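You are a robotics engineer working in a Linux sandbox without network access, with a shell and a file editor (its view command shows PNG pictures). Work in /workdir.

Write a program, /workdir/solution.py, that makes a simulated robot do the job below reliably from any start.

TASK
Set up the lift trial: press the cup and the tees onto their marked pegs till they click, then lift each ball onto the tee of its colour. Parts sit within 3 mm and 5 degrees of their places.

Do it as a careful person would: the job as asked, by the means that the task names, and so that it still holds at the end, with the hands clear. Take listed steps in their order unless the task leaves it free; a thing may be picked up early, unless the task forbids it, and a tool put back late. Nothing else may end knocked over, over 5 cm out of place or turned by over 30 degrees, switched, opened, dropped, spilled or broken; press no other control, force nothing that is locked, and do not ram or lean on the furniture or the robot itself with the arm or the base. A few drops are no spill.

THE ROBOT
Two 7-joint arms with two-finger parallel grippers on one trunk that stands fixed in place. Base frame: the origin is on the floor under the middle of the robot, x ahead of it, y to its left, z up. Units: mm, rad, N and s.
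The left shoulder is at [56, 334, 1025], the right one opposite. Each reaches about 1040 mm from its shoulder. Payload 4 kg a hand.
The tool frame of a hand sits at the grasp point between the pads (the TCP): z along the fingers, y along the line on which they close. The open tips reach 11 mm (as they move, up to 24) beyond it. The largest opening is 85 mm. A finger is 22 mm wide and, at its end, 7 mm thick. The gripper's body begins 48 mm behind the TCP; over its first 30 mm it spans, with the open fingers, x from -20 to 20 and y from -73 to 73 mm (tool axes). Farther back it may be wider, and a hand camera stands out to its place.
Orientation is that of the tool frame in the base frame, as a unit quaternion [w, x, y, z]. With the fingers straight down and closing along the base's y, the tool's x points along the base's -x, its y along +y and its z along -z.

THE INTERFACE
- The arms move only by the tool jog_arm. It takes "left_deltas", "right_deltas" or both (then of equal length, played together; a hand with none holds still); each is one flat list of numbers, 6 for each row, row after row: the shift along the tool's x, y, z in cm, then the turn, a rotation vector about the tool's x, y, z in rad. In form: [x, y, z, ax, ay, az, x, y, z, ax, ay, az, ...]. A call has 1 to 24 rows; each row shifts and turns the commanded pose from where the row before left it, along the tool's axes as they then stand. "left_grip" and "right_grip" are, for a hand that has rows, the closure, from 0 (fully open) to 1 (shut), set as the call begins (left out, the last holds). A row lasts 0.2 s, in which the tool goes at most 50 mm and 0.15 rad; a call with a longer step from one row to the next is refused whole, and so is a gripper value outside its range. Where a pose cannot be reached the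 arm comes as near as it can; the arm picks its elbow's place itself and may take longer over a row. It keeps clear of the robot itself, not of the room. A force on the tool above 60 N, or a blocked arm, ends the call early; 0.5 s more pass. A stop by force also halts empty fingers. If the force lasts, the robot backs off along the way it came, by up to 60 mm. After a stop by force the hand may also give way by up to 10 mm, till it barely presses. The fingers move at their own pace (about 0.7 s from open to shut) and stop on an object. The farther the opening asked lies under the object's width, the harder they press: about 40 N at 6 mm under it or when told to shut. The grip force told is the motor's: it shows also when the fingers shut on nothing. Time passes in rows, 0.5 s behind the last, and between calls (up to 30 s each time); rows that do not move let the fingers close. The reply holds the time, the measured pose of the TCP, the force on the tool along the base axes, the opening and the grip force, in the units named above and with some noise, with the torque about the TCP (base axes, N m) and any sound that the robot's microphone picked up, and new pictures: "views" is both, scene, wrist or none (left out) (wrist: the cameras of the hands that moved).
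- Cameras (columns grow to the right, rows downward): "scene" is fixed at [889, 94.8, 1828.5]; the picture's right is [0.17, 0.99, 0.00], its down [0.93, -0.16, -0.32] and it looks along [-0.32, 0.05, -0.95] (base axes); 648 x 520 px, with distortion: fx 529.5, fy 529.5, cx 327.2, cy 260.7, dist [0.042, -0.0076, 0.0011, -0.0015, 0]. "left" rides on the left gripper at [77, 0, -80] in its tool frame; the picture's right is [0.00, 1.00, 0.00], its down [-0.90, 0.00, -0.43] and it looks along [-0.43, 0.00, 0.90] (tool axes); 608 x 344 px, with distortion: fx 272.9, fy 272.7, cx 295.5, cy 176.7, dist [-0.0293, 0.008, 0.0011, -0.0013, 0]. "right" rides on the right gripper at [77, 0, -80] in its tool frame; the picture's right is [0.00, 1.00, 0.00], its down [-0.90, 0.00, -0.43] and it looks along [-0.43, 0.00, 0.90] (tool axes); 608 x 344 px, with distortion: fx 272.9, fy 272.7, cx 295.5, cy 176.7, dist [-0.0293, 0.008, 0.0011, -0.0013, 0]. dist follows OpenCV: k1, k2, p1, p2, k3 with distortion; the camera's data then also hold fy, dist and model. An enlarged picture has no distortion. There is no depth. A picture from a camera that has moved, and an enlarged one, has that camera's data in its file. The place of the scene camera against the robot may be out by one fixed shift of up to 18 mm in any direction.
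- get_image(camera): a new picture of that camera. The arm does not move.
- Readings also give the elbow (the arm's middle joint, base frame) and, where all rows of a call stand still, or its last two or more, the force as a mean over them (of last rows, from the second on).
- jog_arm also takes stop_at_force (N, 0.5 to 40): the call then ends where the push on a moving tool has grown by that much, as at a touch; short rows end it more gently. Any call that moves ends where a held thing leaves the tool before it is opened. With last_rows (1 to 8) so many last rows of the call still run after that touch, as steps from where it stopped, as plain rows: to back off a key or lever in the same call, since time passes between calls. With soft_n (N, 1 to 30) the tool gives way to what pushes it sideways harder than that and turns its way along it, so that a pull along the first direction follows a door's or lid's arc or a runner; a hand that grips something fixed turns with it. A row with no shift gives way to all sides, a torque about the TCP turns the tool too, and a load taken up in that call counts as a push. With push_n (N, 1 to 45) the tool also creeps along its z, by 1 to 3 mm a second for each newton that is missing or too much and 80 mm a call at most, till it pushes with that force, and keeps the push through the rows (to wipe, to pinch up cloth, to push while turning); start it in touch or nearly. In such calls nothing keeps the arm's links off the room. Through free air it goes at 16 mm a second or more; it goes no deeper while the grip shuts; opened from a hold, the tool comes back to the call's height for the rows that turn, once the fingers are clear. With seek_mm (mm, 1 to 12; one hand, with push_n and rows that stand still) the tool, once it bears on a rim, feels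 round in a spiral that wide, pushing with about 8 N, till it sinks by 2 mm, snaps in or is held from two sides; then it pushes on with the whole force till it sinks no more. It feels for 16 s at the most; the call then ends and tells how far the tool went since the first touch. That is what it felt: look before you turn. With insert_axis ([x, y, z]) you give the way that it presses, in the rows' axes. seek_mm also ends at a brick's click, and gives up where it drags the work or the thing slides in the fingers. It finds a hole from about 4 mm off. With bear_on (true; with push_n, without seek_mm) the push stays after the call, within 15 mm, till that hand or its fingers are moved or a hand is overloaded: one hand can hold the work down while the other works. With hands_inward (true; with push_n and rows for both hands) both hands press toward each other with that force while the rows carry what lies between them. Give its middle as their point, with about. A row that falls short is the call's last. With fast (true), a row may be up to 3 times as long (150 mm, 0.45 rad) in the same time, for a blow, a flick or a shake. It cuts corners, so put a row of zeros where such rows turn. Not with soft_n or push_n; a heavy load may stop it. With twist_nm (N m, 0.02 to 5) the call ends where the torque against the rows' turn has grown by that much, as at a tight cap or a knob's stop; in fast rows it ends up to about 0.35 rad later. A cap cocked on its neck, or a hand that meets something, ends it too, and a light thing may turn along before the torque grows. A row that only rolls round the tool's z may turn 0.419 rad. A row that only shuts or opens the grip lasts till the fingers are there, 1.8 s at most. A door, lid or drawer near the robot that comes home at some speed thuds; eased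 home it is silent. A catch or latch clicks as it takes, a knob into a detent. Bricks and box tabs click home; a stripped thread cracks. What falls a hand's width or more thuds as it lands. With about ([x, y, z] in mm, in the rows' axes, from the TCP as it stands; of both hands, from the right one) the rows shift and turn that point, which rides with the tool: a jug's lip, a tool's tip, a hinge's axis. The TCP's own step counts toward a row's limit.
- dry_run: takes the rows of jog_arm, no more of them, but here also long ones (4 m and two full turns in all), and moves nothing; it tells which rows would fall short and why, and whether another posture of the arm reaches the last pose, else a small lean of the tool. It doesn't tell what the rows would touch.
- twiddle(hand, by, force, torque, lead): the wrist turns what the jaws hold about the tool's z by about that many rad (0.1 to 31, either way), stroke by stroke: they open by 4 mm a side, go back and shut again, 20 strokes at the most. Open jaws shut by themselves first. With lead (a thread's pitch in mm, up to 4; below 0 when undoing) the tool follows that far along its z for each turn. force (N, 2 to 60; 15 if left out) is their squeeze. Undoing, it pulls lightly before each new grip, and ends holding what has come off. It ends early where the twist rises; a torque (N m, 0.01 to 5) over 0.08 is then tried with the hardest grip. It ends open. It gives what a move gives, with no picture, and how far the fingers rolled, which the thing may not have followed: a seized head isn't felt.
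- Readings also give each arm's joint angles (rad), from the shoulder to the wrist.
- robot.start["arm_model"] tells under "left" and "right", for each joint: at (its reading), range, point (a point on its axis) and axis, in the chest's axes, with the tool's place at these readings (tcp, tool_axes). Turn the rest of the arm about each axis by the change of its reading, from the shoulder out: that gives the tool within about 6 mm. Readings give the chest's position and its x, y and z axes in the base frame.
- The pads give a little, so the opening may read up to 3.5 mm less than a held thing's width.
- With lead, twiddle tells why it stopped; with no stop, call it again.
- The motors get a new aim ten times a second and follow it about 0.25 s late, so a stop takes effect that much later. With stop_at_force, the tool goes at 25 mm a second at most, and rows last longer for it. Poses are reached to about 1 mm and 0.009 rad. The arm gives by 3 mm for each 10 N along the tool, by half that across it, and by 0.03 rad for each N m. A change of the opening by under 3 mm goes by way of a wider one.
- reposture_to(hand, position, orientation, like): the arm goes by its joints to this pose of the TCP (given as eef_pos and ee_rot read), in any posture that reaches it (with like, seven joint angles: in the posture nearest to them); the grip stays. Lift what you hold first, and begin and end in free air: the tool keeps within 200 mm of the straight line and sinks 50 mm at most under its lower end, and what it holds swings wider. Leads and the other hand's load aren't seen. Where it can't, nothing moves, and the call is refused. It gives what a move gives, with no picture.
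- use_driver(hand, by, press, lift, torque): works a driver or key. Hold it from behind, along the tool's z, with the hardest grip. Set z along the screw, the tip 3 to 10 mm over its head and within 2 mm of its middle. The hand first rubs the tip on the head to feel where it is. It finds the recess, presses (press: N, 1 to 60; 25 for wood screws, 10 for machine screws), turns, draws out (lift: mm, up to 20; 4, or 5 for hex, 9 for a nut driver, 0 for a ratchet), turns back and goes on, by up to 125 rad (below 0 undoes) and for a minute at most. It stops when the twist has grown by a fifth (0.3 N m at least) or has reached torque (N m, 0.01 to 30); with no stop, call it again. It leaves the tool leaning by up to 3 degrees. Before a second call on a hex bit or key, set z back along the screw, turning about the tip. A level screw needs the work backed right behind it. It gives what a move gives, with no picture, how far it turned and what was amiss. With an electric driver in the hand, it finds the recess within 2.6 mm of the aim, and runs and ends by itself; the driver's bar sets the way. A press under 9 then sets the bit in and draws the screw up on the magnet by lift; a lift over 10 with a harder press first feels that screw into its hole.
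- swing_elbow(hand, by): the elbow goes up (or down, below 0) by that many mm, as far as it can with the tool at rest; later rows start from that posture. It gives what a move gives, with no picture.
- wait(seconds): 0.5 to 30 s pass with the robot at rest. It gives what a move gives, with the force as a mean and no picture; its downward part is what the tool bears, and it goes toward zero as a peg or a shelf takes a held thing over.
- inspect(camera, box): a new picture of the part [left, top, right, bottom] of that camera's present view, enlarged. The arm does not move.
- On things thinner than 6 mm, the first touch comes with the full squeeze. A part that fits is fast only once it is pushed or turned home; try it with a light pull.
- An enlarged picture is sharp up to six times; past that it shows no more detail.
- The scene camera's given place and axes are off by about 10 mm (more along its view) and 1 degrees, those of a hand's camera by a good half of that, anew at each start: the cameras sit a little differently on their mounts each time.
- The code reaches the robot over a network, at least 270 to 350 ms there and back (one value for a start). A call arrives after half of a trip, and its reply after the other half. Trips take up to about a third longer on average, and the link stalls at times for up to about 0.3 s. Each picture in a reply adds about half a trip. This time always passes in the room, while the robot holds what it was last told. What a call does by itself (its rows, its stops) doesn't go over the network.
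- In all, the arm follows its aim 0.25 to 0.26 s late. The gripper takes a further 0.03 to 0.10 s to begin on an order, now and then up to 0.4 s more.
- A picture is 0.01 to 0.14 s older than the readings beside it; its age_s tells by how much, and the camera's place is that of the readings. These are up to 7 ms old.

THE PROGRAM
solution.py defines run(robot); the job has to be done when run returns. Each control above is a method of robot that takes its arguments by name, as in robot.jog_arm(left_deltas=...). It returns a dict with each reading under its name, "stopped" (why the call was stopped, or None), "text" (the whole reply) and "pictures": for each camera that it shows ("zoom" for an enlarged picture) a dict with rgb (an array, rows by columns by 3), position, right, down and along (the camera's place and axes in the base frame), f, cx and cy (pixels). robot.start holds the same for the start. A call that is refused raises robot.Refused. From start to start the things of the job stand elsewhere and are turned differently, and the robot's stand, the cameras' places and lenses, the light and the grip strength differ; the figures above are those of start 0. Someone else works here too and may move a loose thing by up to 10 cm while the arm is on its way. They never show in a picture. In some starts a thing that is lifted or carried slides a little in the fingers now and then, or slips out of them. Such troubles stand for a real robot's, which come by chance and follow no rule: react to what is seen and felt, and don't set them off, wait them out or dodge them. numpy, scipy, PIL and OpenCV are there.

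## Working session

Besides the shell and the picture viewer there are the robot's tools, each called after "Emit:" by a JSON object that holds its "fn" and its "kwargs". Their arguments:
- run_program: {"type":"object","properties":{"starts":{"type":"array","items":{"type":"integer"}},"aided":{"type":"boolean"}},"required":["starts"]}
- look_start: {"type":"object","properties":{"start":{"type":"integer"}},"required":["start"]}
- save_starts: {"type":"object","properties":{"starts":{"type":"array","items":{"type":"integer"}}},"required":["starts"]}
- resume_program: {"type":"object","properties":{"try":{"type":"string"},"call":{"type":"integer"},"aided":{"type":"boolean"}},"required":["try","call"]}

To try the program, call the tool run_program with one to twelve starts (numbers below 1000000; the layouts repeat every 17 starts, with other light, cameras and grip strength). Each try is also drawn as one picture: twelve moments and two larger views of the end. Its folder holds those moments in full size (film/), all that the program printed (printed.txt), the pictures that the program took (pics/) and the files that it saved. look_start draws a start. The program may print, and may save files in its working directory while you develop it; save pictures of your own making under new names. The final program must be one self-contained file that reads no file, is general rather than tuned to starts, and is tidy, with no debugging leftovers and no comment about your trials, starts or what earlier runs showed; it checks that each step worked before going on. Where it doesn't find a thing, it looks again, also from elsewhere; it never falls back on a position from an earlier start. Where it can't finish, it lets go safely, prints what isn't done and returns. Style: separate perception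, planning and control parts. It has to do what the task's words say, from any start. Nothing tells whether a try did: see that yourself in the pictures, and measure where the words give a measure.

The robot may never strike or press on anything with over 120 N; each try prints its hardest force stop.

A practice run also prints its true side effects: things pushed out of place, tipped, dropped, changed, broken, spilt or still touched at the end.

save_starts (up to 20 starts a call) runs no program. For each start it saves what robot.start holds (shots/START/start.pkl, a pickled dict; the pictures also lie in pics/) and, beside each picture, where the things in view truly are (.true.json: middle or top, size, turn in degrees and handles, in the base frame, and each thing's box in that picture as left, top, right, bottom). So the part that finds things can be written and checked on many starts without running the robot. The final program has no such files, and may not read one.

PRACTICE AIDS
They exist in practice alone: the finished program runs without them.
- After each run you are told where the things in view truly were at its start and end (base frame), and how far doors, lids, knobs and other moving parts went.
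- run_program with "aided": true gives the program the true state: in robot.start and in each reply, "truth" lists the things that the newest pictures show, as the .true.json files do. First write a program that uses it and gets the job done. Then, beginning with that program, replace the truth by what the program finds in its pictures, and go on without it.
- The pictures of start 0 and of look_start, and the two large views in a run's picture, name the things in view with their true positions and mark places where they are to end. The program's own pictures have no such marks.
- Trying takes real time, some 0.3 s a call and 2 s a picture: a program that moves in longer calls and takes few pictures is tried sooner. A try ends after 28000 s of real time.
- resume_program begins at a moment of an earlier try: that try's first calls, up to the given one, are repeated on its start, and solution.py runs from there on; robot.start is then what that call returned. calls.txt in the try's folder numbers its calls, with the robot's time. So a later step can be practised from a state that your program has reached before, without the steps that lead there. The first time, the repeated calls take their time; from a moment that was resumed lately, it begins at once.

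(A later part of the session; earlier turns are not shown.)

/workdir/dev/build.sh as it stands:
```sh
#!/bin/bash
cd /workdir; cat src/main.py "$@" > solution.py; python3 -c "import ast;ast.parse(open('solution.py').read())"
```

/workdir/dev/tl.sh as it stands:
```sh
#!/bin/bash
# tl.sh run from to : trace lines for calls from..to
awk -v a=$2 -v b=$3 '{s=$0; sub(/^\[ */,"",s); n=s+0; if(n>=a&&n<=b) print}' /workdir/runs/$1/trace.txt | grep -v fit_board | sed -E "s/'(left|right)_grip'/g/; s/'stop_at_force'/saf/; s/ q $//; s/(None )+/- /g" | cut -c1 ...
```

View /workdir/v/a.png

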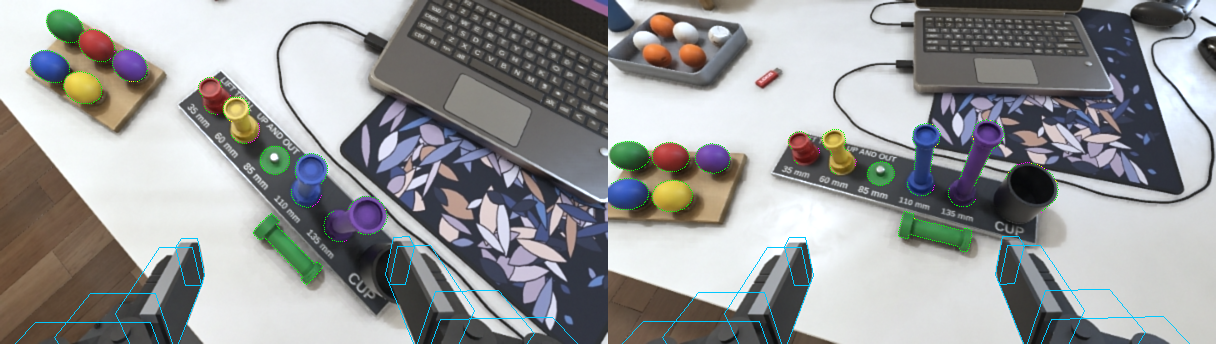

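```bash
cd /workdir && grep -n "green tee\|PRINT" runs/017_start137/trace.txt | cut -c1-200 | head -24; grep -n "PRINT\|DROP" runs/017_start13[689]/trace.txt | cut -c1-200
```

```text
21:[ 34 t= 72.0] ev5 update None 23.1s red ball:[0.6, 0.2, -0.5] yellow ball:[-0.0, 0.7, 0.2] green ball:[0.1, 0.4, -1.1] blue ball:[0.5, 1.0, -0.2] purple ball:[0.2, 0.1, -0.0] cup:[-0.2, -0.3, 0.4] 
90:[ 97 t=201.0] ===== green tee
94:[102 t=207.3] ev29 refine True 0.1s green tee:[0.4, -0.1, -0.1] match 0.99 moved [0.1, 0.4, 0.2]
98:[105 t=213.1] ev31 refine True 0.1s green tee:[0.3, -0.2, -0.1] match 0.99 moved [-0.1, -0.0, -0.0]
101:[108 t=218.7] DROP green tee [670.0, -18.0, 770.0]
104:[110 t=221.3] PRINT Setback: the green tee slipped out of the fingers.
106:[112 t=224.9] ===== green tee
113:[123 t=239.8] ev33 update None 1.3s green tee:[0.6, 0.0, 1.7] axis [0.0, -1.0, -0.02] true tilt 92 | board 0.93 | 0.89 0.93 0.95 0.91 0.89 0.91 0.92 0.93 0.93 0.96 0.97
119:[131 t=256.8] PRINT The green tee is left for later: there is no way to take it.
133:[143 t=275.1] PRINT Setback: the blue tee slipped out of the fingers.
196:[212 t=389.7] PRINT Setback: the purple tee slipped out of the fingers.
233:[256 t=452.9] ===== green tee
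239:[264 t=468.5] PRINT The green tee is left for later: there is no way to take it.
245:[273 t=483.6] ===== green tee
251:[281 t=498.9] PRINT The green tee is left for later: there is no way to take it.
257:[290 t=515.6] PRINT Not in place: red ball, yellow ball, green ball, blue ball, purple ball, green tee.
runs/017_start136/trace.txt:39:[ 48 t=123.7] DROP cup [727.0, -150.0, 769.0]
runs/017_start136/trace.txt:42:[ 50 t=126.6] PRINT Setback: the cup slipped out of the fingers.
runs/017_start136/trace.txt:55:[ 67 t=155.6] PRINT Setback: the cup is not seen where it was.
runs/017_start136/trace.txt:68:[ 84 t=188.2] PRINT Setback: the cup has moved.
runs/017_start136/trace.txt:96:[116 t=257.6] PRINT Setback: the cup is not seen where it was.
runs/017_start136/trace.txt:110:[134 t=297.2] PRINT Setback: the cup is not seen where it was.
runs/017_start136/trace.txt:133:[160 t=349.5] PRINT Setback: the red tee slipped out of the fingers.
runs/017_start136/trace.txt:135:[161 t=350.6] PRINT Setback: the right hand was stopped: stopped in row 1 (right hand): the held thing left the tool; the commanded pose is now the measured one.
runs/017_start136/trace.txt:163:[192 t=418.8] PRINT The red tee did not click.
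runs/017_start136/trace.txt:176:[203 t=449.0] PRINT The red tee did not click.
runs/017_start136/trace.txt:189:[214 t=478.6] PRINT The red tee did not click.
runs/017_start136/trace.txt:195:[218 t=481.6] PRINT Setback: the red tee does not go onto its peg.
runs/017_start136/trace.txt:218:[245 t=525.4] PRINT Setback: the fingers did not close on the red tee as they should.
runs/017_start136/trace.txt:240:[266 t=572.0] PRINT The red tee did not click.
runs/017_start136/trace.txt:254:[278 t=603.5] PRINT The red tee did not click.
runs/017_start136/trace.txt:267:[289 t=633.3] PRINT The red tee did not click.
runs/017_start136/trace.txt:273:[293 t=636.4] PRINT Setback: the red tee does not go onto its peg.
runs/017_start136/trace.txt:307:[331 t=710.1] PRINT The red tee did not click.
runs/017_start136/trace.txt:320:[342 t=740.6] PRINT The red tee did not click.
runs/017_start136/trace.txt:322:[343 t=742.0] PRINT Setback: the left hand fell short.
runs/017_start136/trace.txt:353:[378 t=809.4] PRINT The red tee did not click.
runs/017_start136/trace.txt:363:[386 t=835.9] PRINT The red tee did not click.
runs/017_start136/trace.txt:371:[392 t=844.2] PRINT Setback: the left hand was stopped: stopped in row 1 (left hand): the force on the tool changed by as much as was asked; the commanded pose now lies
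runs/017_start136/trace.txt:417:[441 t=919.1] DROP green tee [702.0, 53.0, 769.0]
runs/017_start136/trace.txt:420:[443 t=921.8] PRINT Setback: the green tee slipped out of the fingers.
runs/017_start136/trace.txt:462:[488 t=995.1] DROP blue tee [698.0, -41.0, 770.0]
runs/017_start136/trace.txt:465:[490 t=997.8] PRINT Setback: the blue tee slipped out of the fingers.
runs/017_start136/trace.txt:539:[571 t=1144.1] PRINT Setback: the cup does not sit in the fingers as it should.
runs/017_start136/trace.txt:559:[596 t=1195.1] PRINT Setback: the cup is not seen where it was.
runs/017_start136/trace.txt:612:[651 t=1317.2] PRINT The red tee did not click.
runs/017_start136/trace.txt:621:[658 t=1342.8] PRINT The red tee did not click.
runs/017_start136/trace.txt:623:[659 t=1344.5] PRINT Setback: the left hand was stopped: stopped in row 1 (left hand): the force on the tool changed by as much as was asked; the commanded pose now lie
runs/017_start136/trace.txt:654:[694 t=1414.9] PRINT The red tee did not click.
runs/017_start136/trace.txt:667:[705 t=1445.1] PRINT The red tee did not click.
runs/017_start136/trace.txt:680:[716 t=1475.4] PRINT The red tee did not click.
runs/017_start136/trace.txt:686:[720 t=1478.4] PRINT Setback: the red tee does not go onto its peg.
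runs/017_start136/trace.txt:716:[754 t=1547.7] PRINT The red tee did not click.
runs/017_start136/trace.txt:729:[765 t=1577.6] PRINT The red tee did not click.
runs/017_start136/trace.txt:742:[776 t=1607.6] PRINT The red tee did not click.
runs/017_start136/trace.txt:748:[780 t=1610.7] PRINT Setback: the red tee does not go onto its peg.
runs/017_start136/trace.txt:779:[815 t=1681.2] PRINT The red tee did not click.
runs/017_start136/trace.txt:790:[824 t=1709.2] PRINT The red tee did not click.
runs/017_start136/trace.txt:803:[835 t=1739.2] PRINT The red tee did not click.
runs/017_start136/trace.txt:809:[839 t=1742.3] PRINT Setback: the red tee does not go onto its peg.
runs/017_start136/trace.txt:838:[872 t=1809.3] PRINT The red tee did not click.
runs/017_start136/trace.txt:848:[880 t=1835.9] PRINT The red tee did not click.
runs/017_start136/trace.txt:851:[882 t=1839.2] PRINT Setback: the red tee slipped out of the fingers.
runs/017_start136/trace.txt:853:[883 t=1840.2] PRINT Setback: the left hand was stopped: stopped in row 1 (left hand): the held thing left the tool; the commanded pose is now the measured one.
runs/017_start136/trace.txt:937:[968 t=1972.6] DROP green ball [678.0, 114.0, 847.0]
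runs/017_start136/trace.txt:940:[970 t=1975.5] PRINT Setback: the green ball slipped out of the fingers.
runs/017_start136/trace.txt:976:[1041 t=2063.9] PRINT The green ball is left for later: it is nowhere to be seen.
runs/017_start136/trace.txt:1062:[1163 t=2241.8] PRINT The green ball is left for later: it is nowhere to be seen.
runs/017_start136/trace.txt:1068:[1172 t=2257.1] PRINT Not in place: green ball.
runs/017_start138/trace.txt:59:[ 68 t=154.8] DROP red tee [648.0, 0.0, 786.0]
runs/017_start138/trace.txt:62:[ 70 t=157.6] PRINT Setback: the red tee slipped out of the fingers.
runs/017_start138/trace.txt:83:[ 95 t=198.2] PRINT Setback: the red tee slipped out of the fingers.
runs/017_start138/trace.txt:109:[124 t=258.5] PRINT The red tee did not click.
runs/017_start138/trace.txt:123:[136 t=290.4] PRINT The red tee did not click.
runs/017_start138/trace.txt:132:[143 t=315.8] PRINT The red tee did not click.
runs/017_start138/trace.txt:138:[147 t=319.0] PRINT Setback: the red tee does not go onto its peg.
runs/017_start138/trace.txt:170:[183 t=391.2] PRINT The red tee did not click.
runs/017_start138/trace.txt:183:[194 t=421.7] PRINT The red tee did not click.
runs/017_start138/trace.txt:197:[206 t=452.9] PRINT The red tee did not click.
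runs/017_start138/trace.txt:203:[210 t=456.0] PRINT Setback: the red tee does not go onto its peg.
runs/017_start138/trace.txt:239:[250 t=533.3] PRINT The red tee did not click.
runs/017_start138/trace.txt:248:[257 t=558.8] PRINT The red tee did not click.
runs/017_start138/trace.txt:256:[263 t=567.3] PRINT Setback: the left hand was stopped: stopped in row 1 (left hand): the force on the tool changed by as much as was asked; the commanded pose now lies
runs/017_start138/trace.txt:258:[265 t=571.3] PRINT Setback: the red tee slipped out of the fingers.
runs/017_start138/trace.txt:299:[314 t=651.4] DROP yellow tee [579.0, 67.0, 770.0]
runs/017_start138/trace.txt:302:[316 t=654.1] PRINT Setback: the yellow tee slipped out of the fingers.
runs/017_start138/trace.txt:417:[436 t=864.5] DROP purple tee [723.0, -324.0, 769.0]
runs/017_start138/trace.txt:420:[438 t=867.2] PRINT Setback: the purple tee slipped out of the fingers.
runs/017_start138/trace.txt:483:[507 t=973.6] PRINT Setback: something is in the way of the red ball.
runs/017_start138/trace.txt:607:[630 t=1172.7] PRINT The lift trial is set up.
runs/017_start139/trace.txt:35:[ 45 t=125.1] DROP cup [677.0, -93.0, 861.0]
runs/017_start139/trace.txt:38:[ 47 t=128.2] PRINT Setback: the cup slipped out of the fingers.
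runs/017_start139/trace.txt:77:[121 t=272.2] PRINT The cup is left for later: it is nowhere to be seen.
runs/017_start139/trace.txt:155:[195 t=415.1] DROP blue tee [627.0, -361.0, 877.0]
runs/017_start139/trace.txt:158:[197 t=417.8] PRINT Setback: the blue tee slipped out of the fingers.
runs/017_start139/trace.txt:220:[265 t=542.5] PRINT Setback: the cup has moved.
runs/017_start139/trace.txt:284:[332 t=670.1] DROP red ball [672.0, 237.0, 797.0]
runs/017_start139/trace.txt:287:[334 t=673.0] PRINT Setback: the red ball slipped out of the fingers.
runs/017_start139/trace.txt:323:[405 t=768.7] PRINT The red ball is left for later: it is nowhere to be seen.
runs/017_start139/trace.txt:453:[569 t=1017.9] PRINT The red ball is left for later: it is nowhere to be seen.
runs/017_start139/trace.txt:459:[578 t=1033.8] PRINT Not in place: red ball.
```

```bash
cd /workdir && dev/build.sh dev/trace.py && sed -n 95,100p runs/017_start138/calls.txt | cut -c1-150; sed -n 108,114p runs/017_start137/calls.txt | cut -c1-150; sed -n 46,51p runs/017_start139/calls.txt | cut -c1-150
```

```text
95 198.2 s jog_arm
96 199.4 s jog_arm
97 201.8 s wait
98 203.2 s jog_arm
99 205.9 s jog_arm
100 207.8 s reposture_to
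108 218.7 s jog_arm
109 219.9 s jog_arm
110 221.3 s jog_arm
111 222.5 s jog_arm
112 224.9 s wait
113 226.3 s jog_arm
114 229.6 s jog_arm
46 126.4 s jog_arm
47 128.2 s jog_arm
48 130.5 s wait
49 131.6 s jog_arm
50 135.1 s jog_arm
51 136.6 s reposture_to
```

Emit:
{"fn": "resume_program", "kwargs": {"try": "017_start138", "call": 97, "aided": true}}

```text
start 138: the program ran to its end; ended at 730 s after 293 calls; force stops 0; side effects: none; picture: runs/018_start138/film.png
truly, at the start (base frame, mm): trial board middle [733.0, 8.0, 741.0], turned -91.0 degrees; practice ball middle [653.0, 317.0, 764.0], turned 179.0 degrees; practice ball middle [594.0, 288.0, 764.0], turned 179.0 degrees; practice ball middle [654.0, 377.0, 764.0], turned 179.0 degrees; practice ball middle [595.0, 348.0, 764.0], turned 179.0 degrees; practice ball middle [651.0, 257.0, 764.0], turned 179.0 degrees; red tee middle [637.0, -55.0, 748.0], turned -108.0 degrees; yellow tee middle [578.0, 65.0, 760.0], turned -73.0 degrees; green tee middle [570.0, -17.0, 773.0], turned -76.0 degrees; blue tee middle [758.0, -248.0, 785.0], turned -122.0 degrees; purple tee middle [739.0, -355.0, 798.0], turned -106.0 degrees; catch cup middle [590.0, -206.0, 763.0], turned -72.0 degrees; ball rest middle [624.0, 318.0, 738.0], turned -91.0 degrees
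truly, at the end (base frame, mm): trial board middle [732.0, 8.0, 741.0], turned -91.0 degrees; practice ball middle [740.0, 158.0, 793.0], turned -161.0 degrees; practice ball middle [738.0, 100.0, 818.0], turned -156.0 degrees; practice ball middle [737.0, 42.0, 843.0], turned 132.0 degrees; practice ball middle [736.0, -16.0, 868.0], turned 133.0 degrees; practice ball middle [735.0, -74.0, 893.0], turned 150.0 degrees; red tee middle [740.0, 158.0, 759.0], turned 102.0 degrees; yellow tee middle [738.0, 100.0, 771.0], turned -64.0 degrees; green tee middle [737.0, 42.0, 784.0], turned -65.0 degrees; blue tee middle [736.0, -16.0, 796.0], turned -104.0 degrees; purple tee middle [735.0, -74.0, 809.0], turned -83.0 degrees; catch cup middle [733.0, -142.0, 774.0], turned -65.0 degrees; ball rest middle [623.0, 319.0, 738.0], turned -91.0 degrees
truly, parts that move: space bar slides from 0 (shut) to 1 (open) mm: -0 at the start, -0 to -0 on the way, -0 at the end
[56] The red tee is left for later: there is no way to take it.
[293] The lift trial is set up.
```

```bash
cd /workdir && dev/tl.sh 018_start138 34 58 200; grep -n "=====" runs/018_start138/trace.txt | cut -c1-60
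```

```text
[ 34 t=266.5] reposture_to right [506.8, -427.4, 1024.7] [-0.442, 0.08, -0.124, 1.995, -0.272, 0.581, 0.51]
[ 35 t=266.5] ev5 update - 25.5s red ball:[-0.4, -0.3, 0.1] yellow ball:[-0.2, -0.0, -0.0] green ball:[0.4, 0.5, -0.8] blue ball:[0.3, 0.5, -0.1] purple ball:[0.1, -0.2, -0.3] cup:[0.5, 0.0, 0.2] red 
[ 35 t=266.5] ev0 calibrate True 33.8s board:[3.8, -0.1, 0.2] axis [-0.02, -1.0, 0.0] true tilt 0 table 729.9 match 0.97 0.99 scene [18.9, -0.4, -16.8][0.0092, -0.018, 0.0251] left [6.1, -0.2, 4.2][0.
[ 35 t=266.5] ===== cup
[ 37 t=301.0] jog right 13 {g: 0.19} [730.0, -142.9, 849.0] gap 69.3 F [0.4, 0.4, 0.3] q [-0.1, 0.2, 0.4, -0.1]
[ 39 t=301.0] ev7 update - 0.3s  | board 0.98 | 0.93 0.93 0.96 0.90 0.94 0.89 0.93 0.94 0.91 0.95 0.97
[ 39 t=301.0] ev8 refine True 0.1s cup:[0.2, -0.7, 0.2] match 1.00 moved [-0.4, -0.7, 0.0]
[ 40 t=305.5] jog right 2 {saf: 8} [730.9, -144.3, 800.8] gap 69.3 F [0.4, -0.1, -0.4]
[ 41 t=306.8] jog right 2 {} [731.4, -143.3, 798.9] gap 69.3 F [-0.3, -0.5, 0.6]
[ 42 t=306.8] ev9 update - 0.1s  | board 0.99 | - 0.97 - 0.97 None
[ 42 t=306.8] ev10 refine True 0.0s cup:[0.1, -0.5, 0.1] match 0.98 moved [-0.0, 0.2, -0.1]
[ 43 t=309.3] jog right 1 {g: 1.0} [731.3, -142.8, 799.7] gap 55.4 F [1.3, 1.6, 1.9]
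[ 44 t=323.1] jog right 4 {'push_n': 25, 'seek_mm': 4} [729.3, -142.9, 772.7] gap 54.9 F [1.2, 1.8, 0.5] q  the right tool went since the first touch: [-1.8, -0.1, -26.9] stopped in row 4 (right hand)
[ 45 t=324.7] jog right 4 {saf: 3} [729.3, -142.9, 772.7] gap 54.9 F [0.0, 0.2, -1.4] q  stopped in row 4 (right hand): the force on the tool changed by as much as was asked; the commanded pose now l
[ 46 t=326.0] jog right 1 {g: 0.19} [730.2, -143.4, 772.8] gap 69.0 F [0.1, -0.3, 0.6]
[ 47 t=327.3] jog right 2 {} [729.6, -140.9, 822.2] gap 69.0 F [-0.2, 0.4, -0.3]
[ 47 t=327.3] ===== red tee
[ 49 t=330.8] jog right 4 {} [729.7, -143.4, 959.0] gap 69.0 F [-0.7, -0.9, 0.2]
[ 50 t=333.1] jog right 7 {g: 0.0} [581.6, 28.7, 957.1] gap 85.2 F [0.2, -0.3, -0.2] q [0.2, 0.2, 0.8, -0.7]
[ 53 t=336.5] jog right 8 {g: 0.0} [572.9, -42.4, 959.8] gap 85.2 F [-0.5, 0.5, 0.4] q [-0.9, 0.2, 0.3, 0.5]
[ 54 t=336.5] ev11 update - 0.2s  | board 0.95 | 0.93 0.95 - 0.97 0.96 0.65 0.96 0.95 0.91 0.97 None
[ 55 t=340.6] jog right 11 {g: 0.0} [500.5, -430.3, 1022.9] gap 85.2 F [0.3, -0.3, -1.3] q [-0.8, -0.1, 0.6, 0.4]
[ 56 t=343.3] reposture_to right [500.5, -430.1, 1022.6] [-0.504, 0.079, -0.173, 2.004, -0.283, 0.59, 0.538]
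[ 56 t=343.3] PRINT The red tee is left for later: there is no way to take it.
[ 56 t=343.3] ===== yellow tee
[ 58 t=349.8] jog left 13 {g: 0.52} [577.9, 66.8, 842.9] gap 41.1 F [-0.6, -0.6, 0.1] q [-0.1, 0.2, 0.1, -0.2]
25:[ 35 t=266.5] ===== cup
38:[ 47 t=327.3] ===== red tee
46:[ 56 t=343.3] ===== yellow tee
64:[ 73 t=371.8] ===== green tee
85:[ 93 t=402.5] ===== blue tee
107:[114 t=438.7] ===== purple tee
133:[143 t=484.4] ===== red tee
154:[163 t=523.6] ===== red ball
181:[189 t=565.8] ===== yellow ball
206:[213 t=601.4] ===== green ball
231:[237 t=639.3] ===== blue ball
254:[259 t=675.4] ===== purple ball
```

```bash
cd /workdir && grep -n "ev5 update" runs/018_start138/trace.txt | sed 's/.*cup/cup/' | cut -c1-300; dev/tl.sh 018_start138 133 164 220; dev/tl.sh 017_start138 68 112 200 | grep -v "jog\|repos"
```

```text
cup:[0.5, 0.0, 0.2] red tee:[0.1, -0.4, 1.2] axis [-0.67, 0.73, -0.14] true tilt 95 yellow tee:[0.3, -0.6, -0.1] green tee:[-0.0, -0.1, -0.6] blue tee:[0.2, -0.8, 0.3] purple tee:[-0.4, -1.0, -0.1] | board 0.97 | 0.96 0.93 0.95 0.93 0.95 0.83 0.92 0.93 0.94 0.94 0.94
[133 t=470.3] jog right 2 {} [733.4, -75.1, 928.8] gap 41.2 F [0.7, -1.2, -0.2]
[135 t=471.8] jog right 1 {} [732.0, -75.0, 958.8] gap 41.2 F [0.8, 0.0, -0.5]
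[136 t=473.6] jog right 5 {g: 0.0} [672.4, -59.0, 957.0] gap 85.3 F [0.4, 1.2, 0.4]
[139 t=476.8] jog right 6 {g: 0.0} [581.8, -38.8, 955.5] gap 85.3 F [0.0, -0.2, -0.5] q [0.1, -0.6, -0.4, 0.3]
[141 t=480.6] jog right 11 {g: 0.0} [497.2, -428.4, 1027.5] gap 85.3 F [0.6, -0.3, 0.7] q [0.9, -0.4, 0.6, 0.6]
[142 t=484.4] reposture_to right [497.5, -428.2, 1027.4] [-0.347, 0.054, -0.014, 2.011, -0.286, 0.599, 0.529]
[143 t=484.4] ev40 update - 0.3s  | board 0.91 | 0.93 0.95 0.96 0.91 0.94 0.65 0.95 0.92 0.93 0.96 0.91
[143 t=484.4] ===== red tee
[145 t=493.2] jog right 24 {g: 0.52} [603.6, 53.8, 806.8] gap 41.3 F [-0.1, -0.6, 0.8] q [-0.1, 0.8, 1.4, 1.1]
[147 t=493.2] ev41 update - 0.2s  | board 0.86 | 0.92 0.91 0.96 0.89 0.95 0.74 0.83 0.92 0.92 0.73 0.92
[147 t=493.2] ev42 refine True 0.1s red tee:[0.3, -1.2, 0.6] axis [-0.67, 0.74, -0.08] true tilt 95 match 0.99 moved [0.3, -1.0, -0.1]
[148 t=496.1] jog right 2 {} [600.4, 51.5, 807.5] gap 41.3 F [-0.5, -0.1, 0.1]
[149 t=498.9] jog right 2 {saf: 8} [599.5, 49.8, 758.5] gap 41.3 F [0.3, -0.1, 0.9]
[150 t=500.2] jog right 2 {} [601.1, 50.5, 758.1] gap 41.3 F [0.3, -0.2, 0.8]
[151 t=500.2] ev43 update - 0.1s  | board 0.83 | - 0.92 0.98 0.89 - 0.60 0.94
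[151 t=500.2] ev44 refine True 0.0s red tee:[0.1, -0.7, 0.7] axis [-0.67, 0.74, -0.08] true tilt 95 match 0.99 moved [-0.2, 0.5, 0.1]
[152 t=502.2] jog right 1 {g: 1.0} [601.2, 50.8, 758.5] gap 28.2 F [0.0, 0.6, 1.7]
[154 t=508.6] jog right 24 {} [643.4, 159.9, 813.9] gap 28.2 F [0.3, 0.1, -1.2] q [0.8, 0.1, 0.3, -1.2]
[155 t=509.9] jog right 2 {} [645.7, 166.2, 813.0] gap 28.2 F [-0.2, 0.8, 0.8]
[157 t=509.9] ev45 refine_held True 0.1s red tee:[0.2, -0.6, -1.7] axis [-0.02, -0.0, 1.0] true tilt 2 match 0.98 moved [-0.2, 0.9, 2.0] axis [-0.024, -0.001, 1.0]
[157 t=509.9] ev46 update - 0.2s  | board 0.94 | 0.97 0.94 0.95 0.89 0.98 - 0.97 0.97 0.91 0.88 0.79
[158 t=513.2] jog right 4 {} [724.0, 159.3, 812.9] gap 28.2 F [-0.6, -0.5, 0.3]
[159 t=514.7] jog right 1 {saf: 8} [723.7, 158.5, 798.7] gap 28.2 F [0.6, 0.2, 0.1]
[160 t=516.0] jog right 2 {} [725.2, 159.4, 798.0] gap 28.2 F [0.0, 0.1, 0.5]
[161 t=521.0] jog right 4 {'push_n': 25, 'seek_mm': 4} [724.2, 158.7, 775.2] gap 27.5 F [-0.3, -0.1, 1.1] q  the right tool went since the first touch: [-1.3, -0.8, -7.6] heard: snap stopped in row 4 (right hand): it san
[162 t=522.3] jog right 1 {g: 0.52} [724.2, 158.7, 775.1] gap 41.5 F [0.0, -0.2, 0.1]
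[163 t=523.6] jog right 2 {} [725.2, 158.4, 827.1] gap 41.5 F [0.4, 0.7, 0.1]
[163 t=523.6] ===== red ball
[164 t=526.8] jog right 3 {} [723.1, 162.2, 955.4] gap 41.5 F [0.3, -0.1, 0.8]
[ 68 t=154.8] DROP red tee [648.0, 0.0, 786.0]
[ 70 t=157.6] PRINT Setback: the red tee slipped out of the fingers.
[ 72 t=161.2] ===== red tee
[ 76 t=167.3] ev18 update - 0.2s  | board 0.99 | 0.92 0.93 0.94 0.89 0.95 - ? 0.96 0.93 0.98 0.98
[ 83 t=175.5] ev19 update - 0.8s red tee:[-0.1, 0.6, -0.3] | board 0.94 | 0.95 0.95 0.96 0.91 0.94 0.60 0.97 0.94 0.95 0.92 0.97
[ 87 t=183.9] ev20 update - 0.2s  | board 0.84 | 0.92 0.91 0.95 0.84 0.95 - 0.95 - 0.81 0.98 0.97
[ 87 t=183.9] ev21 refine True 0.1s red tee:[-0.1, 1.1, -0.3] match 0.99 moved [-0.1, 0.5, 0.0]
[ 92 t=192.4] ev22 update - 0.1s  | board 0.68 | - 0.97 - 0.70 - None
[ 92 t=192.4] ev23 refine True 0.1s red tee:[0.0, 1.0, -0.3] match 0.98 moved [0.2, -0.0, 0.0]
[ 95 t=198.2] PRINT Setback: the red tee slipped out of the fingers.
[ 97 t=201.8] ===== red tee
[101 t=207.8] ev24 update - 0.2s  | board 0.99 | 0.92 0.92 0.95 0.89 0.95 - ? 0.96 0.93 0.98 0.97
[108 t=215.4] ev25 update - 2.2s red tee:[1.6, 0.5, 1.0] axis [0.0, 0.0, 1.0] true tilt 180 | board 0.93 | 0.93 0.93 0.94 0.91 0.92 0.62 0.79 0.92 0.95 0.97 0.98
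[112 t=223.5] ev26 update - 0.2s  | board 0.93 | 0.90 0.95 0.94 0.89 0.96 - 0.41 0.97 0.90 0.98 0.98
[112 t=223.5] ev27 refine True 0.0s red tee:[-1.5, 0.0, 1.1] axis [0.0, 0.0, 1.0] true tilt 180 match 0.80 moved [-3.0, -0.4, 0.1]
```

Emit:
{"fn": "run_program", "kwargs": {"starts": [144,145,146,147,148,149,150,151,152,153,154,155], "aided": true}}

```text
start 144: the program crashed; ended at 370 s after 192 calls; force stops 0; side effects: none; picture: runs/019_start144/film.png
truly, at the start (base frame, mm): trial board middle [735.0, 14.0, 741.0], turned -92.0 degrees; practice ball middle [683.0, 305.0, 764.0], turned 148.0 degrees; practice ball middle [618.0, 310.0, 764.0], turned 148.0 degrees; practice ball middle [715.0, 355.0, 764.0], turned 148.0 degrees; practice ball middle [650.0, 361.0, 764.0], turned 148.0 degrees; practice ball middle [651.0, 254.0, 764.0], turned 148.0 degrees; red tee middle [646.0, 35.0, 748.0], turned -77.0 degrees; yellow tee middle [607.0, 96.0, 760.0], turned -115.0 degrees; green tee middle [640.0, -108.0, 773.0], turned -105.0 degrees; blue tee middle [715.0, -224.0, 785.0], turned -76.0 degrees; purple tee middle [741.0, -319.0, 798.0], turned -117.0 degrees; catch cup middle [613.0, -176.0, 763.0], turned -86.0 degrees; ball rest middle [659.0, 320.0, 738.0], turned -122.0 degrees; usb stick middle [886.0, 275.0, 734.0], turned -110.0 degrees; table tennis ball middle [885.0, 420.0, 754.0], turned 179.0 degrees; table tennis ball middle [870.0, 485.0, 754.0], turned -15.0 degrees
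truly, at the end (base frame, mm): trial board middle [735.0, 14.0, 741.0], turned -92.0 degrees; practice ball middle [745.0, 164.0, 793.0], turned 75.0 degrees; practice ball middle [618.0, 310.0, 764.0], turned 148.0 degrees; practice ball middle [715.0, 355.0, 764.0], turned 148.0 degrees; practice ball middle [650.0, 361.0, 764.0], turned 148.0 degrees; practice ball middle [651.0, 254.0, 764.0], turned 148.0 degrees; red tee middle [745.0, 164.0, 759.0], turned -93.0 degrees; yellow tee middle [743.0, 106.0, 771.0], turned -120.0 degrees; green tee middle [740.0, 48.0, 784.0], turned -97.0 degrees; blue tee middle [738.0, -10.0, 796.0], turned -60.0 degrees; purple tee middle [736.0, -68.0, 809.0], turned -97.0 degrees; catch cup middle [733.0, -136.0, 774.0], turned -126.0 degrees; ball rest middle [659.0, 320.0, 738.0], turned -122.0 degrees; usb stick middle [886.0, 275.0, 734.0], turned -110.0 degrees; table tennis ball middle [885.0, 420.0, 754.0], turned 179.0 degrees; table tennis ball middle [870.0, 485.0, 754.0], turned -15.0 degrees
truly, parts that move: space bar slides from 0 (shut) to 1 (open) mm: -0 at the start, -0 to -0 on the way, -0 at the end; laptop power button slides from 0 (shut) to 1 (open) mm: -0 at the start, -0 to -0 on the way, -0 at the end
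Traceback (most recent call last):
  File "solution.py", line 1645, in run
    try: _run(_Proxy(robot))
         ~~~~^^^^^^^^^^^^^^^
  File "solution.py", line 1566, in run
    job.guarded(job.do)
    ~~~~~~~~~~~^^^^^^^^
  File "solution.py", line 1298, in guarded
    return step(*arguments)
  File "solution.py", line 1276, in do
    self.persist(ball)
    ~~~~~~~~~~~~^^^^^^
  File "solution.py", line 1288, in persist
    self.guarded(self.put_in_place, thing)
    ~~~~~~~~~~~~^^^^^^^^^^^^^^^^^^^^^^^^^^
  File "solution.py", line 1298, in guarded
    return step(*arguments)
  File "solution.py", line 1641, in _pp2
    def _pp2(j,t): _log('=====',t.name); _pp(j,t)
                                         ~~~^^^^^
  File "solution.py", line 1411, in put_in_place
    self.pick(arm, thing, grasp)
    ~~~~~~~~~^^^^^^^^^^^^^^^^^^^
  File "solution.py", line 1446, in pick
    self.check_grasp(arm, thing, grasp, [self.view(arm.side)], turning=False)
    ~~~~~~~~~~~~~~~~^^^^^^^^^^^^^^^^^^^^^^^^^^^^^^^^^^^^^^^^^^^^^^^^^^^^^^^^^
  File "solution.py", line 1453, in check_grasp
    world.update(views)
    ~~~~~~~~~~~~^^^^^^^
  File "solution.py", line 1629, in g
    r=f(w,*a,**k); _log(f"ev{n} {name} {r} {_tm.process_time()-t0:.1f}s",report(w,ev,*a,**k)); return r
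  File "solution.py", line 819, in update
    if share is None or share > FAIR_MATCH or self.search(thing, views):
                                              ~~~~~~~~~~~^^^^^^^^^^^^^^
  File "solution.py", line 801, in search
    sure, share, twin = self.best_finding(thing, views)
                        ~~~~~~~~~~~~~~~~~^^^^^^^^^^^^^^
  File "solution.py", line 790, in best_finding
    guesses = self.likely_guesses(thing, views, lying)[:10 if lying else 4]
              ~~~~~~~~~~~~~~~~~~~^^^^^^^^^^^^^^^^^^^^^
  File "solution.py", line 770, in likely_guesses
    return [thing] * (not thing.lost and thing.on_end != lying) + likely
           ~~~~~~~~^~~~~~~~~~~~~~~~~~~~~~~~~~~~~~~~~~~~~~~~~~~~
TypeError: can't multiply sequence by non-int of type 'numpy.bool'

start 145: the program ran to its end; ended at 491 s after 268 calls; force stops 0; side effects: none; picture: runs/019_start145/film.png
truly, at the start (base frame, mm): trial board middle [740.0, -6.0, 741.0], turned -90.0 degrees; practice ball middle [712.0, 298.0, 764.0], turned -165.0 degrees; practice ball middle [664.0, 254.0, 764.0], turned -165.0 degrees; practice ball middle [697.0, 356.0, 764.0], turned -165.0 degrees; practice ball middle [649.0, 312.0, 764.0], turned -165.0 degrees; practice ball middle [728.0, 240.0, 764.0], turned -165.0 degrees; red tee middle [646.0, 8.0, 748.0], turned -84.0 degrees; yellow tee middle [649.0, 87.0, 760.0], turned -111.0 degrees; green tee middle [643.0, -90.0, 773.0], turned -84.0 degrees; blue tee middle [750.0, -255.0, 785.0], turned -100.0 degrees; purple tee middle [629.0, -187.0, 798.0], turned -108.0 degrees; catch cup middle [623.0, -262.0, 763.0], turned -67.0 degrees; ball rest middle [684.0, 291.0, 738.0], turned -75.0 degrees
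truly, at the end (base frame, mm): trial board middle [740.0, -6.0, 741.0], turned -90.0 degrees; practice ball middle [743.0, 144.0, 793.0], turned -168.0 degrees; practice ball middle [743.0, 86.0, 818.0], turned -158.0 degrees; practice ball middle [744.0, 28.0, 843.0], turned 129.0 degrees; practice ball middle [744.0, -30.0, 868.0], turned 146.0 degrees; practice ball middle [744.0, -88.0, 893.0], turned 159.0 degrees; red tee middle [743.0, 144.0, 759.0], turned -49.0 degrees; yellow tee middle [743.0, 86.0, 771.0], turned -115.0 degrees; green tee middle [744.0, 28.0, 784.0], turned -109.0 degrees; blue tee middle [744.0, -30.0, 796.0], turned -83.0 degrees; purple tee middle [744.0, -88.0, 809.0], turned -103.0 degrees; catch cup middle [745.0, -156.0, 774.0], turned -100.0 degrees; ball rest middle [684.0, 291.0, 738.0], turned -75.0 degrees
truly, parts that move: space bar slides from 0 (shut) to 1 (open) mm: -0 at the start, -0 to -0 on the way, -0 at the end; laptop power button slides from 0 (shut) to 1 (open) mm: -0 at the start, -0 to -0 on the way, -0 at the end
[268] The lift trial is set up.

start 146: the program crashed; ended at 109 s after 38 calls; force stops 0; side effects: none; picture: runs/019_start146/film.png
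truly, at the start (base frame, mm): trial board middle [731.0, 8.0, 741.0], turned -91.0 degrees; practice ball middle [711.0, 321.0, 764.0], turned 149.0 degrees; practice ball middle [646.0, 325.0, 764.0], turned 149.0 degrees; practice ball middle [742.0, 372.0, 764.0], turned 149.0 degrees; practice ball middle [677.0, 377.0, 764.0], turned 149.0 degrees; practice ball middle [679.0, 270.0, 764.0], turned 149.0 degrees; red tee middle [622.0, 23.0, 748.0], turned -94.0 degrees; yellow tee middle [645.0, 87.0, 760.0], turned -68.0 degrees; green tee middle [590.0, -58.0, 773.0], turned -99.0 degrees; blue tee middle [632.0, -170.0, 785.0], turned -111.0 degrees; purple tee middle [745.0, -305.0, 798.0], turned -76.0 degrees; catch cup middle [632.0, -253.0, 763.0], turned -82.0 degrees; ball rest middle [686.0, 336.0, 738.0], turned -121.0 degrees
truly, at the end (base frame, mm): trial board middle [731.0, 8.0, 741.0], turned -91.0 degrees; practice ball middle [711.0, 321.0, 764.0], turned 149.0 degrees; practice ball middle [646.0, 325.0, 764.0], turned 149.0 degrees; practice ball middle [742.0, 372.0, 764.0], turned 149.0 degrees; practice ball middle [677.0, 377.0, 764.0], turned 149.0 degrees; practice ball middle [679.0, 270.0, 764.0], turned 149.0 degrees; red tee middle [622.0, 23.0, 748.0], turned -94.0 degrees; yellow tee middle [645.0, 87.0, 760.0], turned -68.0 degrees; green tee middle [590.0, -58.0, 773.0], turned -99.0 degrees; blue tee middle [632.0, -170.0, 785.0], turned -111.0 degrees; purple tee middle [745.0, -305.0, 798.0], turned -76.0 degrees; catch cup middle [601.0, -324.0, 763.0], turned -88.0 degrees; gamepad cord middle [934.0, -240.0, 733.0]; ball rest middle [686.0, 336.0, 738.0], turned -121.0 degrees; desk mat middle [1045.0, -212.0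, 731.0], turned -179.0 degrees; space bar middle [1048.0, -128.0, 750.0], slid to -0.0 (shut 0.0, open 1.0)
truly, parts that move: space bar slides from 0 (shut) to 1 (open) mm: -0 at the start, -0 to -0 on the way, -0 at the end
Traceback (most recent call last):
  File "solution.py", line 1645, in run
    try: _run(_Proxy(robot))
         ~~~~^^^^^^^^^^^^^^^
  File "solution.py", line 1566, in run
    job.guarded(job.do)
    ~~~~~~~~~~~^^^^^^^^
  File "solution.py", line 1298, in guarded
    return step(*arguments)
  File "solution.py", line 1273, in do
    self.persist(part)
    ~~~~~~~~~~~~^^^^^^
  File "solution.py", line 1288, in persist
    self.guarded(self.put_in_place, thing)
    ~~~~~~~~~~~~^^^^^^^^^^^^^^^^^^^^^^^^^^
  File "solution.py", line 1298, in guarded
    return step(*arguments)
  File "solution.py", line 1641, in _pp2
    def _pp2(j,t): _log('=====',t.name); _pp(j,t)
                                         ~~~^^^^^
  File "solution.py", line 1411, in put_in_place
    self.pick(arm, thing, grasp)
    ~~~~~~~~~^^^^^^^^^^^^^^^^^^^
  File "solution.py", line 1438, in pick
    grasp = self.check_grasp(arm, thing, grasp, [self.view(arm.side), self.view("scene")], turning=True)
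  File "solution.py", line 1453, in check_grasp
    world.update(views)
    ~~~~~~~~~~~~^^^^^^^
  File "solution.py", line 1629, in g
    r=f(w,*a,**k); _log(f"ev{n} {name} {r} {_tm.process_time()-t0:.1f}s",report(w,ev,*a,**k)); return r
  File "solution.py", line 819, in update
    if share is None or share > FAIR_MATCH or self.search(thing, views):
                                              ~~~~~~~~~~~^^^^^^^^^^^^^^
  File "solution.py", line 801, in search
    sure, share, twin = self.best_finding(thing, views)
                        ~~~~~~~~~~~~~~~~~^^^^^^^^^^^^^^
  File "solution.py", line 790, in best_finding
    guesses = self.likely_guesses(thing, views, lying)[:10 if lying else 4]
              ~~~~~~~~~~~~~~~~~~~^^^^^^^^^^^^^^^^^^^^^
  File "solution.py", line 770, in likely_guesses
    return [thing] * (not thing.lost and thing.on_end != lying) + likely
           ~~~~~~~~^~~~~~~~~~~~~~~~~~~~~~~~~~~~~~~~~~~~~~~~~~~~
TypeError: can't multiply sequence by non-int of type 'numpy.bool'

start 147: the program crashed; ended at 306 s after 160 calls; force stops 0; side effects: none; picture: runs/019_start147/film.png
truly, at the start (base frame, mm): trial board middle [731.0, -1.0, 741.0], turned -91.0 degrees; practice ball middle [697.0, 326.0, 764.0], turned 145.0 degrees; practice ball middle [632.0, 334.0, 764.0], turned 145.0 degrees; practice ball middle [731.0, 375.0, 764.0], turned 145.0 degrees; practice ball middle [666.0, 383.0, 764.0], turned 145.0 degrees; practice ball middle [663.0, 276.0, 764.0], turned 145.0 degrees; red tee middle [628.0, 65.0, 748.0], turned -116.0 degrees; yellow tee middle [643.0, 146.0, 760.0], turned -67.0 degrees; green tee middle [653.0, -87.0, 773.0], turned -96.0 degrees; blue tee middle [753.0, -277.0, 785.0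], turned -88.0 degrees; purple tee middle [685.0, -344.0, 798.0], turned -94.0 degrees; catch cup middle [621.0, -234.0, 763.0], turned -89.0 degrees; ball rest middle [673.0, 342.0, 738.0], turned -125.0 degrees
truly, at the end (base frame, mm): trial board middle [731.0, -1.0, 741.0], turned -91.0 degrees; practice ball middle [697.0, 326.0, 764.0], turned 145.0 degrees; practice ball middle [632.0, 334.0, 764.0], turned 145.0 degrees; practice ball middle [731.0, 375.0, 764.0], turned 145.0 degrees; practice ball middle [666.0, 383.0, 764.0], turned 145.0 degrees; practice ball middle [663.0, 276.0, 764.0], turned 145.0 degrees; red tee middle [738.0, 149.0, 759.0], turned -116.0 degrees; yellow tee middle [737.0, 91.0, 771.0], turned -74.0 degrees; green tee middle [736.0, 33.0, 784.0], turned -90.0 degrees; blue tee middle [734.0, -25.0, 796.0], turned -69.0 degrees; purple tee middle [733.0, -83.0, 809.0], turned -72.0 degrees; catch cup middle [731.0, -151.0, 774.0], turned -84.0 degrees; ball rest middle [673.0, 342.0, 738.0], turned -125.0 degrees; usb stick middle [886.0, 275.0, 734.0], turned -110.0 degrees; table tennis ball middle [885.0, 420.0, 754.0], turned 179.0 degrees; table tennis ball middle [870.0, 485.0, 754.0], turned -15.0 degrees
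truly, parts that move: space bar slides from 0 (shut) to 1 (open) mm: -0 at the start, -0 to -0 on the way, -0 at the end; laptop power button slides from 0 (shut) to 1 (open) mm: -0 at the start, -0 to -0 on the way, -0 at the end
Traceback (most recent call last):
  File "solution.py", line 1645, in run
    try: _run(_Proxy(robot))
         ~~~~^^^^^^^^^^^^^^^
  File "solution.py", line 1566, in run
    job.guarded(job.do)
    ~~~~~~~~~~~^^^^^^^^
  File "solution.py", line 1298, in guarded
    return step(*arguments)
  File "solution.py", line 1276, in do
    self.persist(ball)
    ~~~~~~~~~~~~^^^^^^
  File "solution.py", line 1288, in persist
    self.guarded(self.put_in_place, thing)
    ~~~~~~~~~~~~^^^^^^^^^^^^^^^^^^^^^^^^^^
  File "solution.py", line 1298, in guarded
    return step(*arguments)
  File "solution.py", line 1641, in _pp2
    def _pp2(j,t): _log('=====',t.name); _pp(j,t)
                                         ~~~^^^^^
  File "solution.py", line 1411, in put_in_place
    self.pick(arm, thing, grasp)
    ~~~~~~~~~^^^^^^^^^^^^^^^^^^^
  File "solution.py", line 1446, in pick
    self.check_grasp(arm, thing, grasp, [self.view(arm.side)], turning=False)
    ~~~~~~~~~~~~~~~~^^^^^^^^^^^^^^^^^^^^^^^^^^^^^^^^^^^^^^^^^^^^^^^^^^^^^^^^^
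  File "solution.py", line 1453, in check_grasp
    world.update(views)
    ~~~~~~~~~~~~^^^^^^^
  File "solution.py", line 1629, in g
    r=f(w,*a,**k); _log(f"ev{n} {name} {r} {_tm.process_time()-t0:.1f}s",report(w,ev,*a,**k)); return r
  File "solution.py", line 819, in update
    if share is None or share > FAIR_MATCH or self.search(thing, views):
                                              ~~~~~~~~~~~^^^^^^^^^^^^^^
  File "solution.py", line 801, in search
    sure, share, twin = self.best_finding(thing, views)
                        ~~~~~~~~~~~~~~~~~^^^^^^^^^^^^^^
  File "solution.py", line 790, in best_finding
    guesses = self.likely_guesses(thing, views, lying)[:10 if lying else 4]
              ~~~~~~~~~~~~~~~~~~~^^^^^^^^^^^^^^^^^^^^^
  File "solution.py", line 770, in likely_guesses
    return [thing] * (not thing.lost and thing.on_end != lying) + likely
           ~~~~~~~~^~~~~~~~~~~~~~~~~~~~~~~~~~~~~~~~~~~~~~~~~~~~
TypeError: can't multiply sequence by non-int of type 'numpy.bool'

start 148: the program crashed; ended at 317 s after 167 calls; force stops 0; side effects: trial ball red is still touched; picture: runs/019_start148/film.png
truly, at the start (base frame, mm): trial board middle [733.0, 14.0, 741.0], turned -88.0 degrees; practice ball middle [688.0, 307.0, 764.0], turned 172.0 degrees; practice ball middle [627.0, 285.0, 764.0], turned 172.0 degrees; practice ball middle [697.0, 366.0, 764.0], turned 172.0 degrees; practice ball middle [635.0, 345.0, 764.0], turned 172.0 degrees; practice ball middle [680.0, 248.0, 764.0], turned 172.0 degrees; red tee middle [642.0, 41.0, 748.0], turned -89.0 degrees; yellow tee middle [625.0, 123.0, 760.0], turned -101.0 degrees; green tee middle [635.0, -111.0, 773.0], turned -111.0 degrees; blue tee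 middle [754.0, -259.0, 785.0], turned -102.0 degrees; purple tee middle [660.0, -341.0, 798.0], turned -72.0 degrees; catch cup middle [618.0, -227.0, 763.0], turned -68.0 degrees; ball rest middle [660.0, 311.0, 738.0], turned -98.0 degrees
truly, at the end (base frame, mm): trial board middle [733.0, 15.0, 741.0], turned -88.0 degrees; practice ball middle [673.0, 224.0, 819.0], turned -160.0 degrees; practice ball middle [627.0, 285.0, 764.0], turned 172.0 degrees; practice ball middle [697.0, 366.0, 764.0], turned 172.0 degrees; practice ball middle [680.0, 248.0, 764.0], turned 172.0 degrees; red tee middle [731.0, 165.0, 759.0], turned -88.0 degrees; yellow tee middle [734.0, 107.0, 771.0], turned -108.0 degrees; green tee middle [736.0, 49.0, 784.0], turned -102.0 degrees; blue tee middle [738.0, -9.0, 796.0], turned -83.0 degrees; purple tee middle [741.0, -67.0, 809.0], turned -50.0 degrees; catch cup middle [744.0, -135.0, 774.0], turned -63.0 degrees; ball rest middle [660.0, 311.0, 738.0], turned -98.0 degrees; usb stick middle [886.0, 275.0, 734.0], turned -110.0 degrees; table tennis ball middle [885.0, 420.0, 754.0], turned 179.0 degrees; table tennis ball middle [870.0, 485.0, 754.0], turned -15.0 degrees; cracked ball middle [947.0, 403.0, 751.0], turned -83.0 degrees
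truly, parts that move: space bar slides from 0 (shut) to 1 (open) mm: -0 at the start, -0 to -0 on the way, -0 at the end
Traceback (most recent call last):
  File "solution.py", line 1645, in run
    try: _run(_Proxy(robot))
         ~~~~^^^^^^^^^^^^^^^
  File "solution.py", line 1566, in run
    job.guarded(job.do)
    ~~~~~~~~~~~^^^^^^^^
  File "solution.py", line 1298, in guarded
    return step(*arguments)
  File "solution.py", line 1276, in do
    self.persist(ball)
    ~~~~~~~~~~~~^^^^^^
  File "solution.py", line 1288, in persist
    self.guarded(self.put_in_place, thing)
    ~~~~~~~~~~~~^^^^^^^^^^^^^^^^^^^^^^^^^^
  File "solution.py", line 1298, in guarded
    return step(*arguments)
  File "solution.py", line 1641, in _pp2
    def _pp2(j,t): _log('=====',t.name); _pp(j,t)
                                         ~~~^^^^^
  File "solution.py", line 1412, in put_in_place
    if not self.world.is_at_goal(thing) and not self.carry(arm):
                                                ~~~~~~~~~~^^^^^
  File "solution.py", line 1473, in carry
    self.measure_for_release(arm)
    ~~~~~~~~~~~~~~~~~~~~~~~~^^^^^
  File "solution.py", line 1484, in measure_for_release
    world.update(views, held=thing)
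    ~~~~~~~~~~~~^^^^^^^^^^^^^^^^^^^
  File "solution.py", line 1629, in g
    r=f(w,*a,**k); _log(f"ev{n} {name} {r} {_tm.process_time()-t0:.1f}s",report(w,ev,*a,**k)); return r
  File "solution.py", line 819, in update
    if share is None or share > FAIR_MATCH or self.search(thing, views):
                                              ~~~~~~~~~~~^^^^^^^^^^^^^^
  File "solution.py", line 801, in search
    sure, share, twin = self.best_finding(thing, views)
                        ~~~~~~~~~~~~~~~~~^^^^^^^^^^^^^^
  File "solution.py", line 790, in best_finding
    guesses = self.likely_guesses(thing, views, lying)[:10 if lying else 4]
              ~~~~~~~~~~~~~~~~~~~^^^^^^^^^^^^^^^^^^^^^
  File "solution.py", line 770, in likely_guesses
    return [thing] * (not thing.lost and thing.on_end != lying) + likely
           ~~~~~~~~^~~~~~~~~~~~~~~~~~~~~~~~~~~~~~~~~~~~~~~~~~~~
TypeError: can't multiply sequence by non-int of type 'numpy.bool'

start 149: the program crashed; ended at 271 s after 139 calls; force stops 0; side effects: none; picture: runs/019_start149/film.png
truly, at the start (base frame, mm): trial board middle [741.0, -2.0, 741.0], turned -88.0 degrees; practice ball middle [743.0, 305.0, 764.0], turned 177.0 degrees; practice ball middle [683.0, 278.0, 764.0], turned 177.0 degrees; practice ball middle [746.0, 364.0, 764.0], turned 177.0 degrees; practice ball middle [686.0, 338.0, 764.0], turned 177.0 degrees; practice ball middle [740.0, 245.0, 764.0], turned 177.0 degrees; red tee middle [631.0, -16.0, 748.0], turned -84.0 degrees; yellow tee middle [602.0, 60.0, 760.0], turned -103.0 degrees; green tee middle [637.0, -82.0, 773.0], turned -78.0 degrees; blue tee middle [739.0, -249.0, 785.0], turned -93.0 degrees; purple tee middle [652.0, -275.0, 798.0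], turned -91.0 degrees; catch cup middle [630.0, -157.0, 763.0], turned -73.0 degrees; ball rest middle [714.0, 306.0, 738.0], turned -93.0 degrees
truly, at the end (base frame, mm): trial board middle [741.0, -2.0, 741.0], turned -88.0 degrees; practice ball middle [743.0, 305.0, 764.0], turned 177.0 degrees; practice ball middle [683.0, 278.0, 764.0], turned 177.0 degrees; practice ball middle [746.0, 364.0, 764.0], turned 177.0 degrees; practice ball middle [686.0, 338.0, 764.0], turned 177.0 degrees; practice ball middle [740.0, 245.0, 764.0], turned 177.0 degrees; red tee middle [739.0, 148.0, 759.0], turned -18.0 degrees; yellow tee middle [741.0, 90.0, 771.0], turned -108.0 degrees; green tee middle [744.0, 32.0, 784.0], turned -74.0 degrees; blue tee middle [746.0, -25.0, 796.0], turned -76.0 degrees; purple tee middle [652.0, -275.0, 798.0], turned -91.0 degrees; catch cup middle [751.0, -151.0, 774.0], turned -95.0 degrees; gamepad cord middle [934.0, -240.0, 733.0]; ball rest middle [714.0, 306.0, 738.0], turned -93.0 degrees; laptop power button middle [1052.0, -281.0, 750.0], slid to -0.0 (shut 0.0, open 1.0); desk mat middle [1045.0, -212.0, 731.0], turned -179.0 degrees
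truly, parts that move: space bar slides from 0 (shut) to 1 (open) mm: -0 at the start, -0 to -0 on the way, -0 at the end; laptop power button slides from 0 (shut) to 1 (open) mm: -0 at the start, -0 to -0 on the way, -0 at the end
Traceback (most recent call last):
  File "solution.py", line 1645, in run
    try: _run(_Proxy(robot))
         ~~~~^^^^^^^^^^^^^^^
  File "solution.py", line 1566, in run
    job.guarded(job.do)
    ~~~~~~~~~~~^^^^^^^^
  File "solution.py", line 1298, in guarded
    return step(*arguments)
  File "solution.py", line 1273, in do
    self.persist(part)
    ~~~~~~~~~~~~^^^^^^
  File "solution.py", line 1288, in persist
    self.guarded(self.put_in_place, thing)
    ~~~~~~~~~~~~^^^^^^^^^^^^^^^^^^^^^^^^^^
  File "solution.py", line 1298, in guarded
    return step(*arguments)
  File "solution.py", line 1641, in _pp2
    def _pp2(j,t): _log('=====',t.name); _pp(j,t)
                                         ~~~^^^^^
  File "solution.py", line 1411, in put_in_place
    self.pick(arm, thing, grasp)
    ~~~~~~~~~^^^^^^^^^^^^^^^^^^^
  File "solution.py", line 1446, in pick
    self.check_grasp(arm, thing, grasp, [self.view(arm.side)], turning=False)
    ~~~~~~~~~~~~~~~~^^^^^^^^^^^^^^^^^^^^^^^^^^^^^^^^^^^^^^^^^^^^^^^^^^^^^^^^^
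  File "solution.py", line 1453, in check_grasp
    world.update(views)
    ~~~~~~~~~~~~^^^^^^^
  File "solution.py", line 1629, in g
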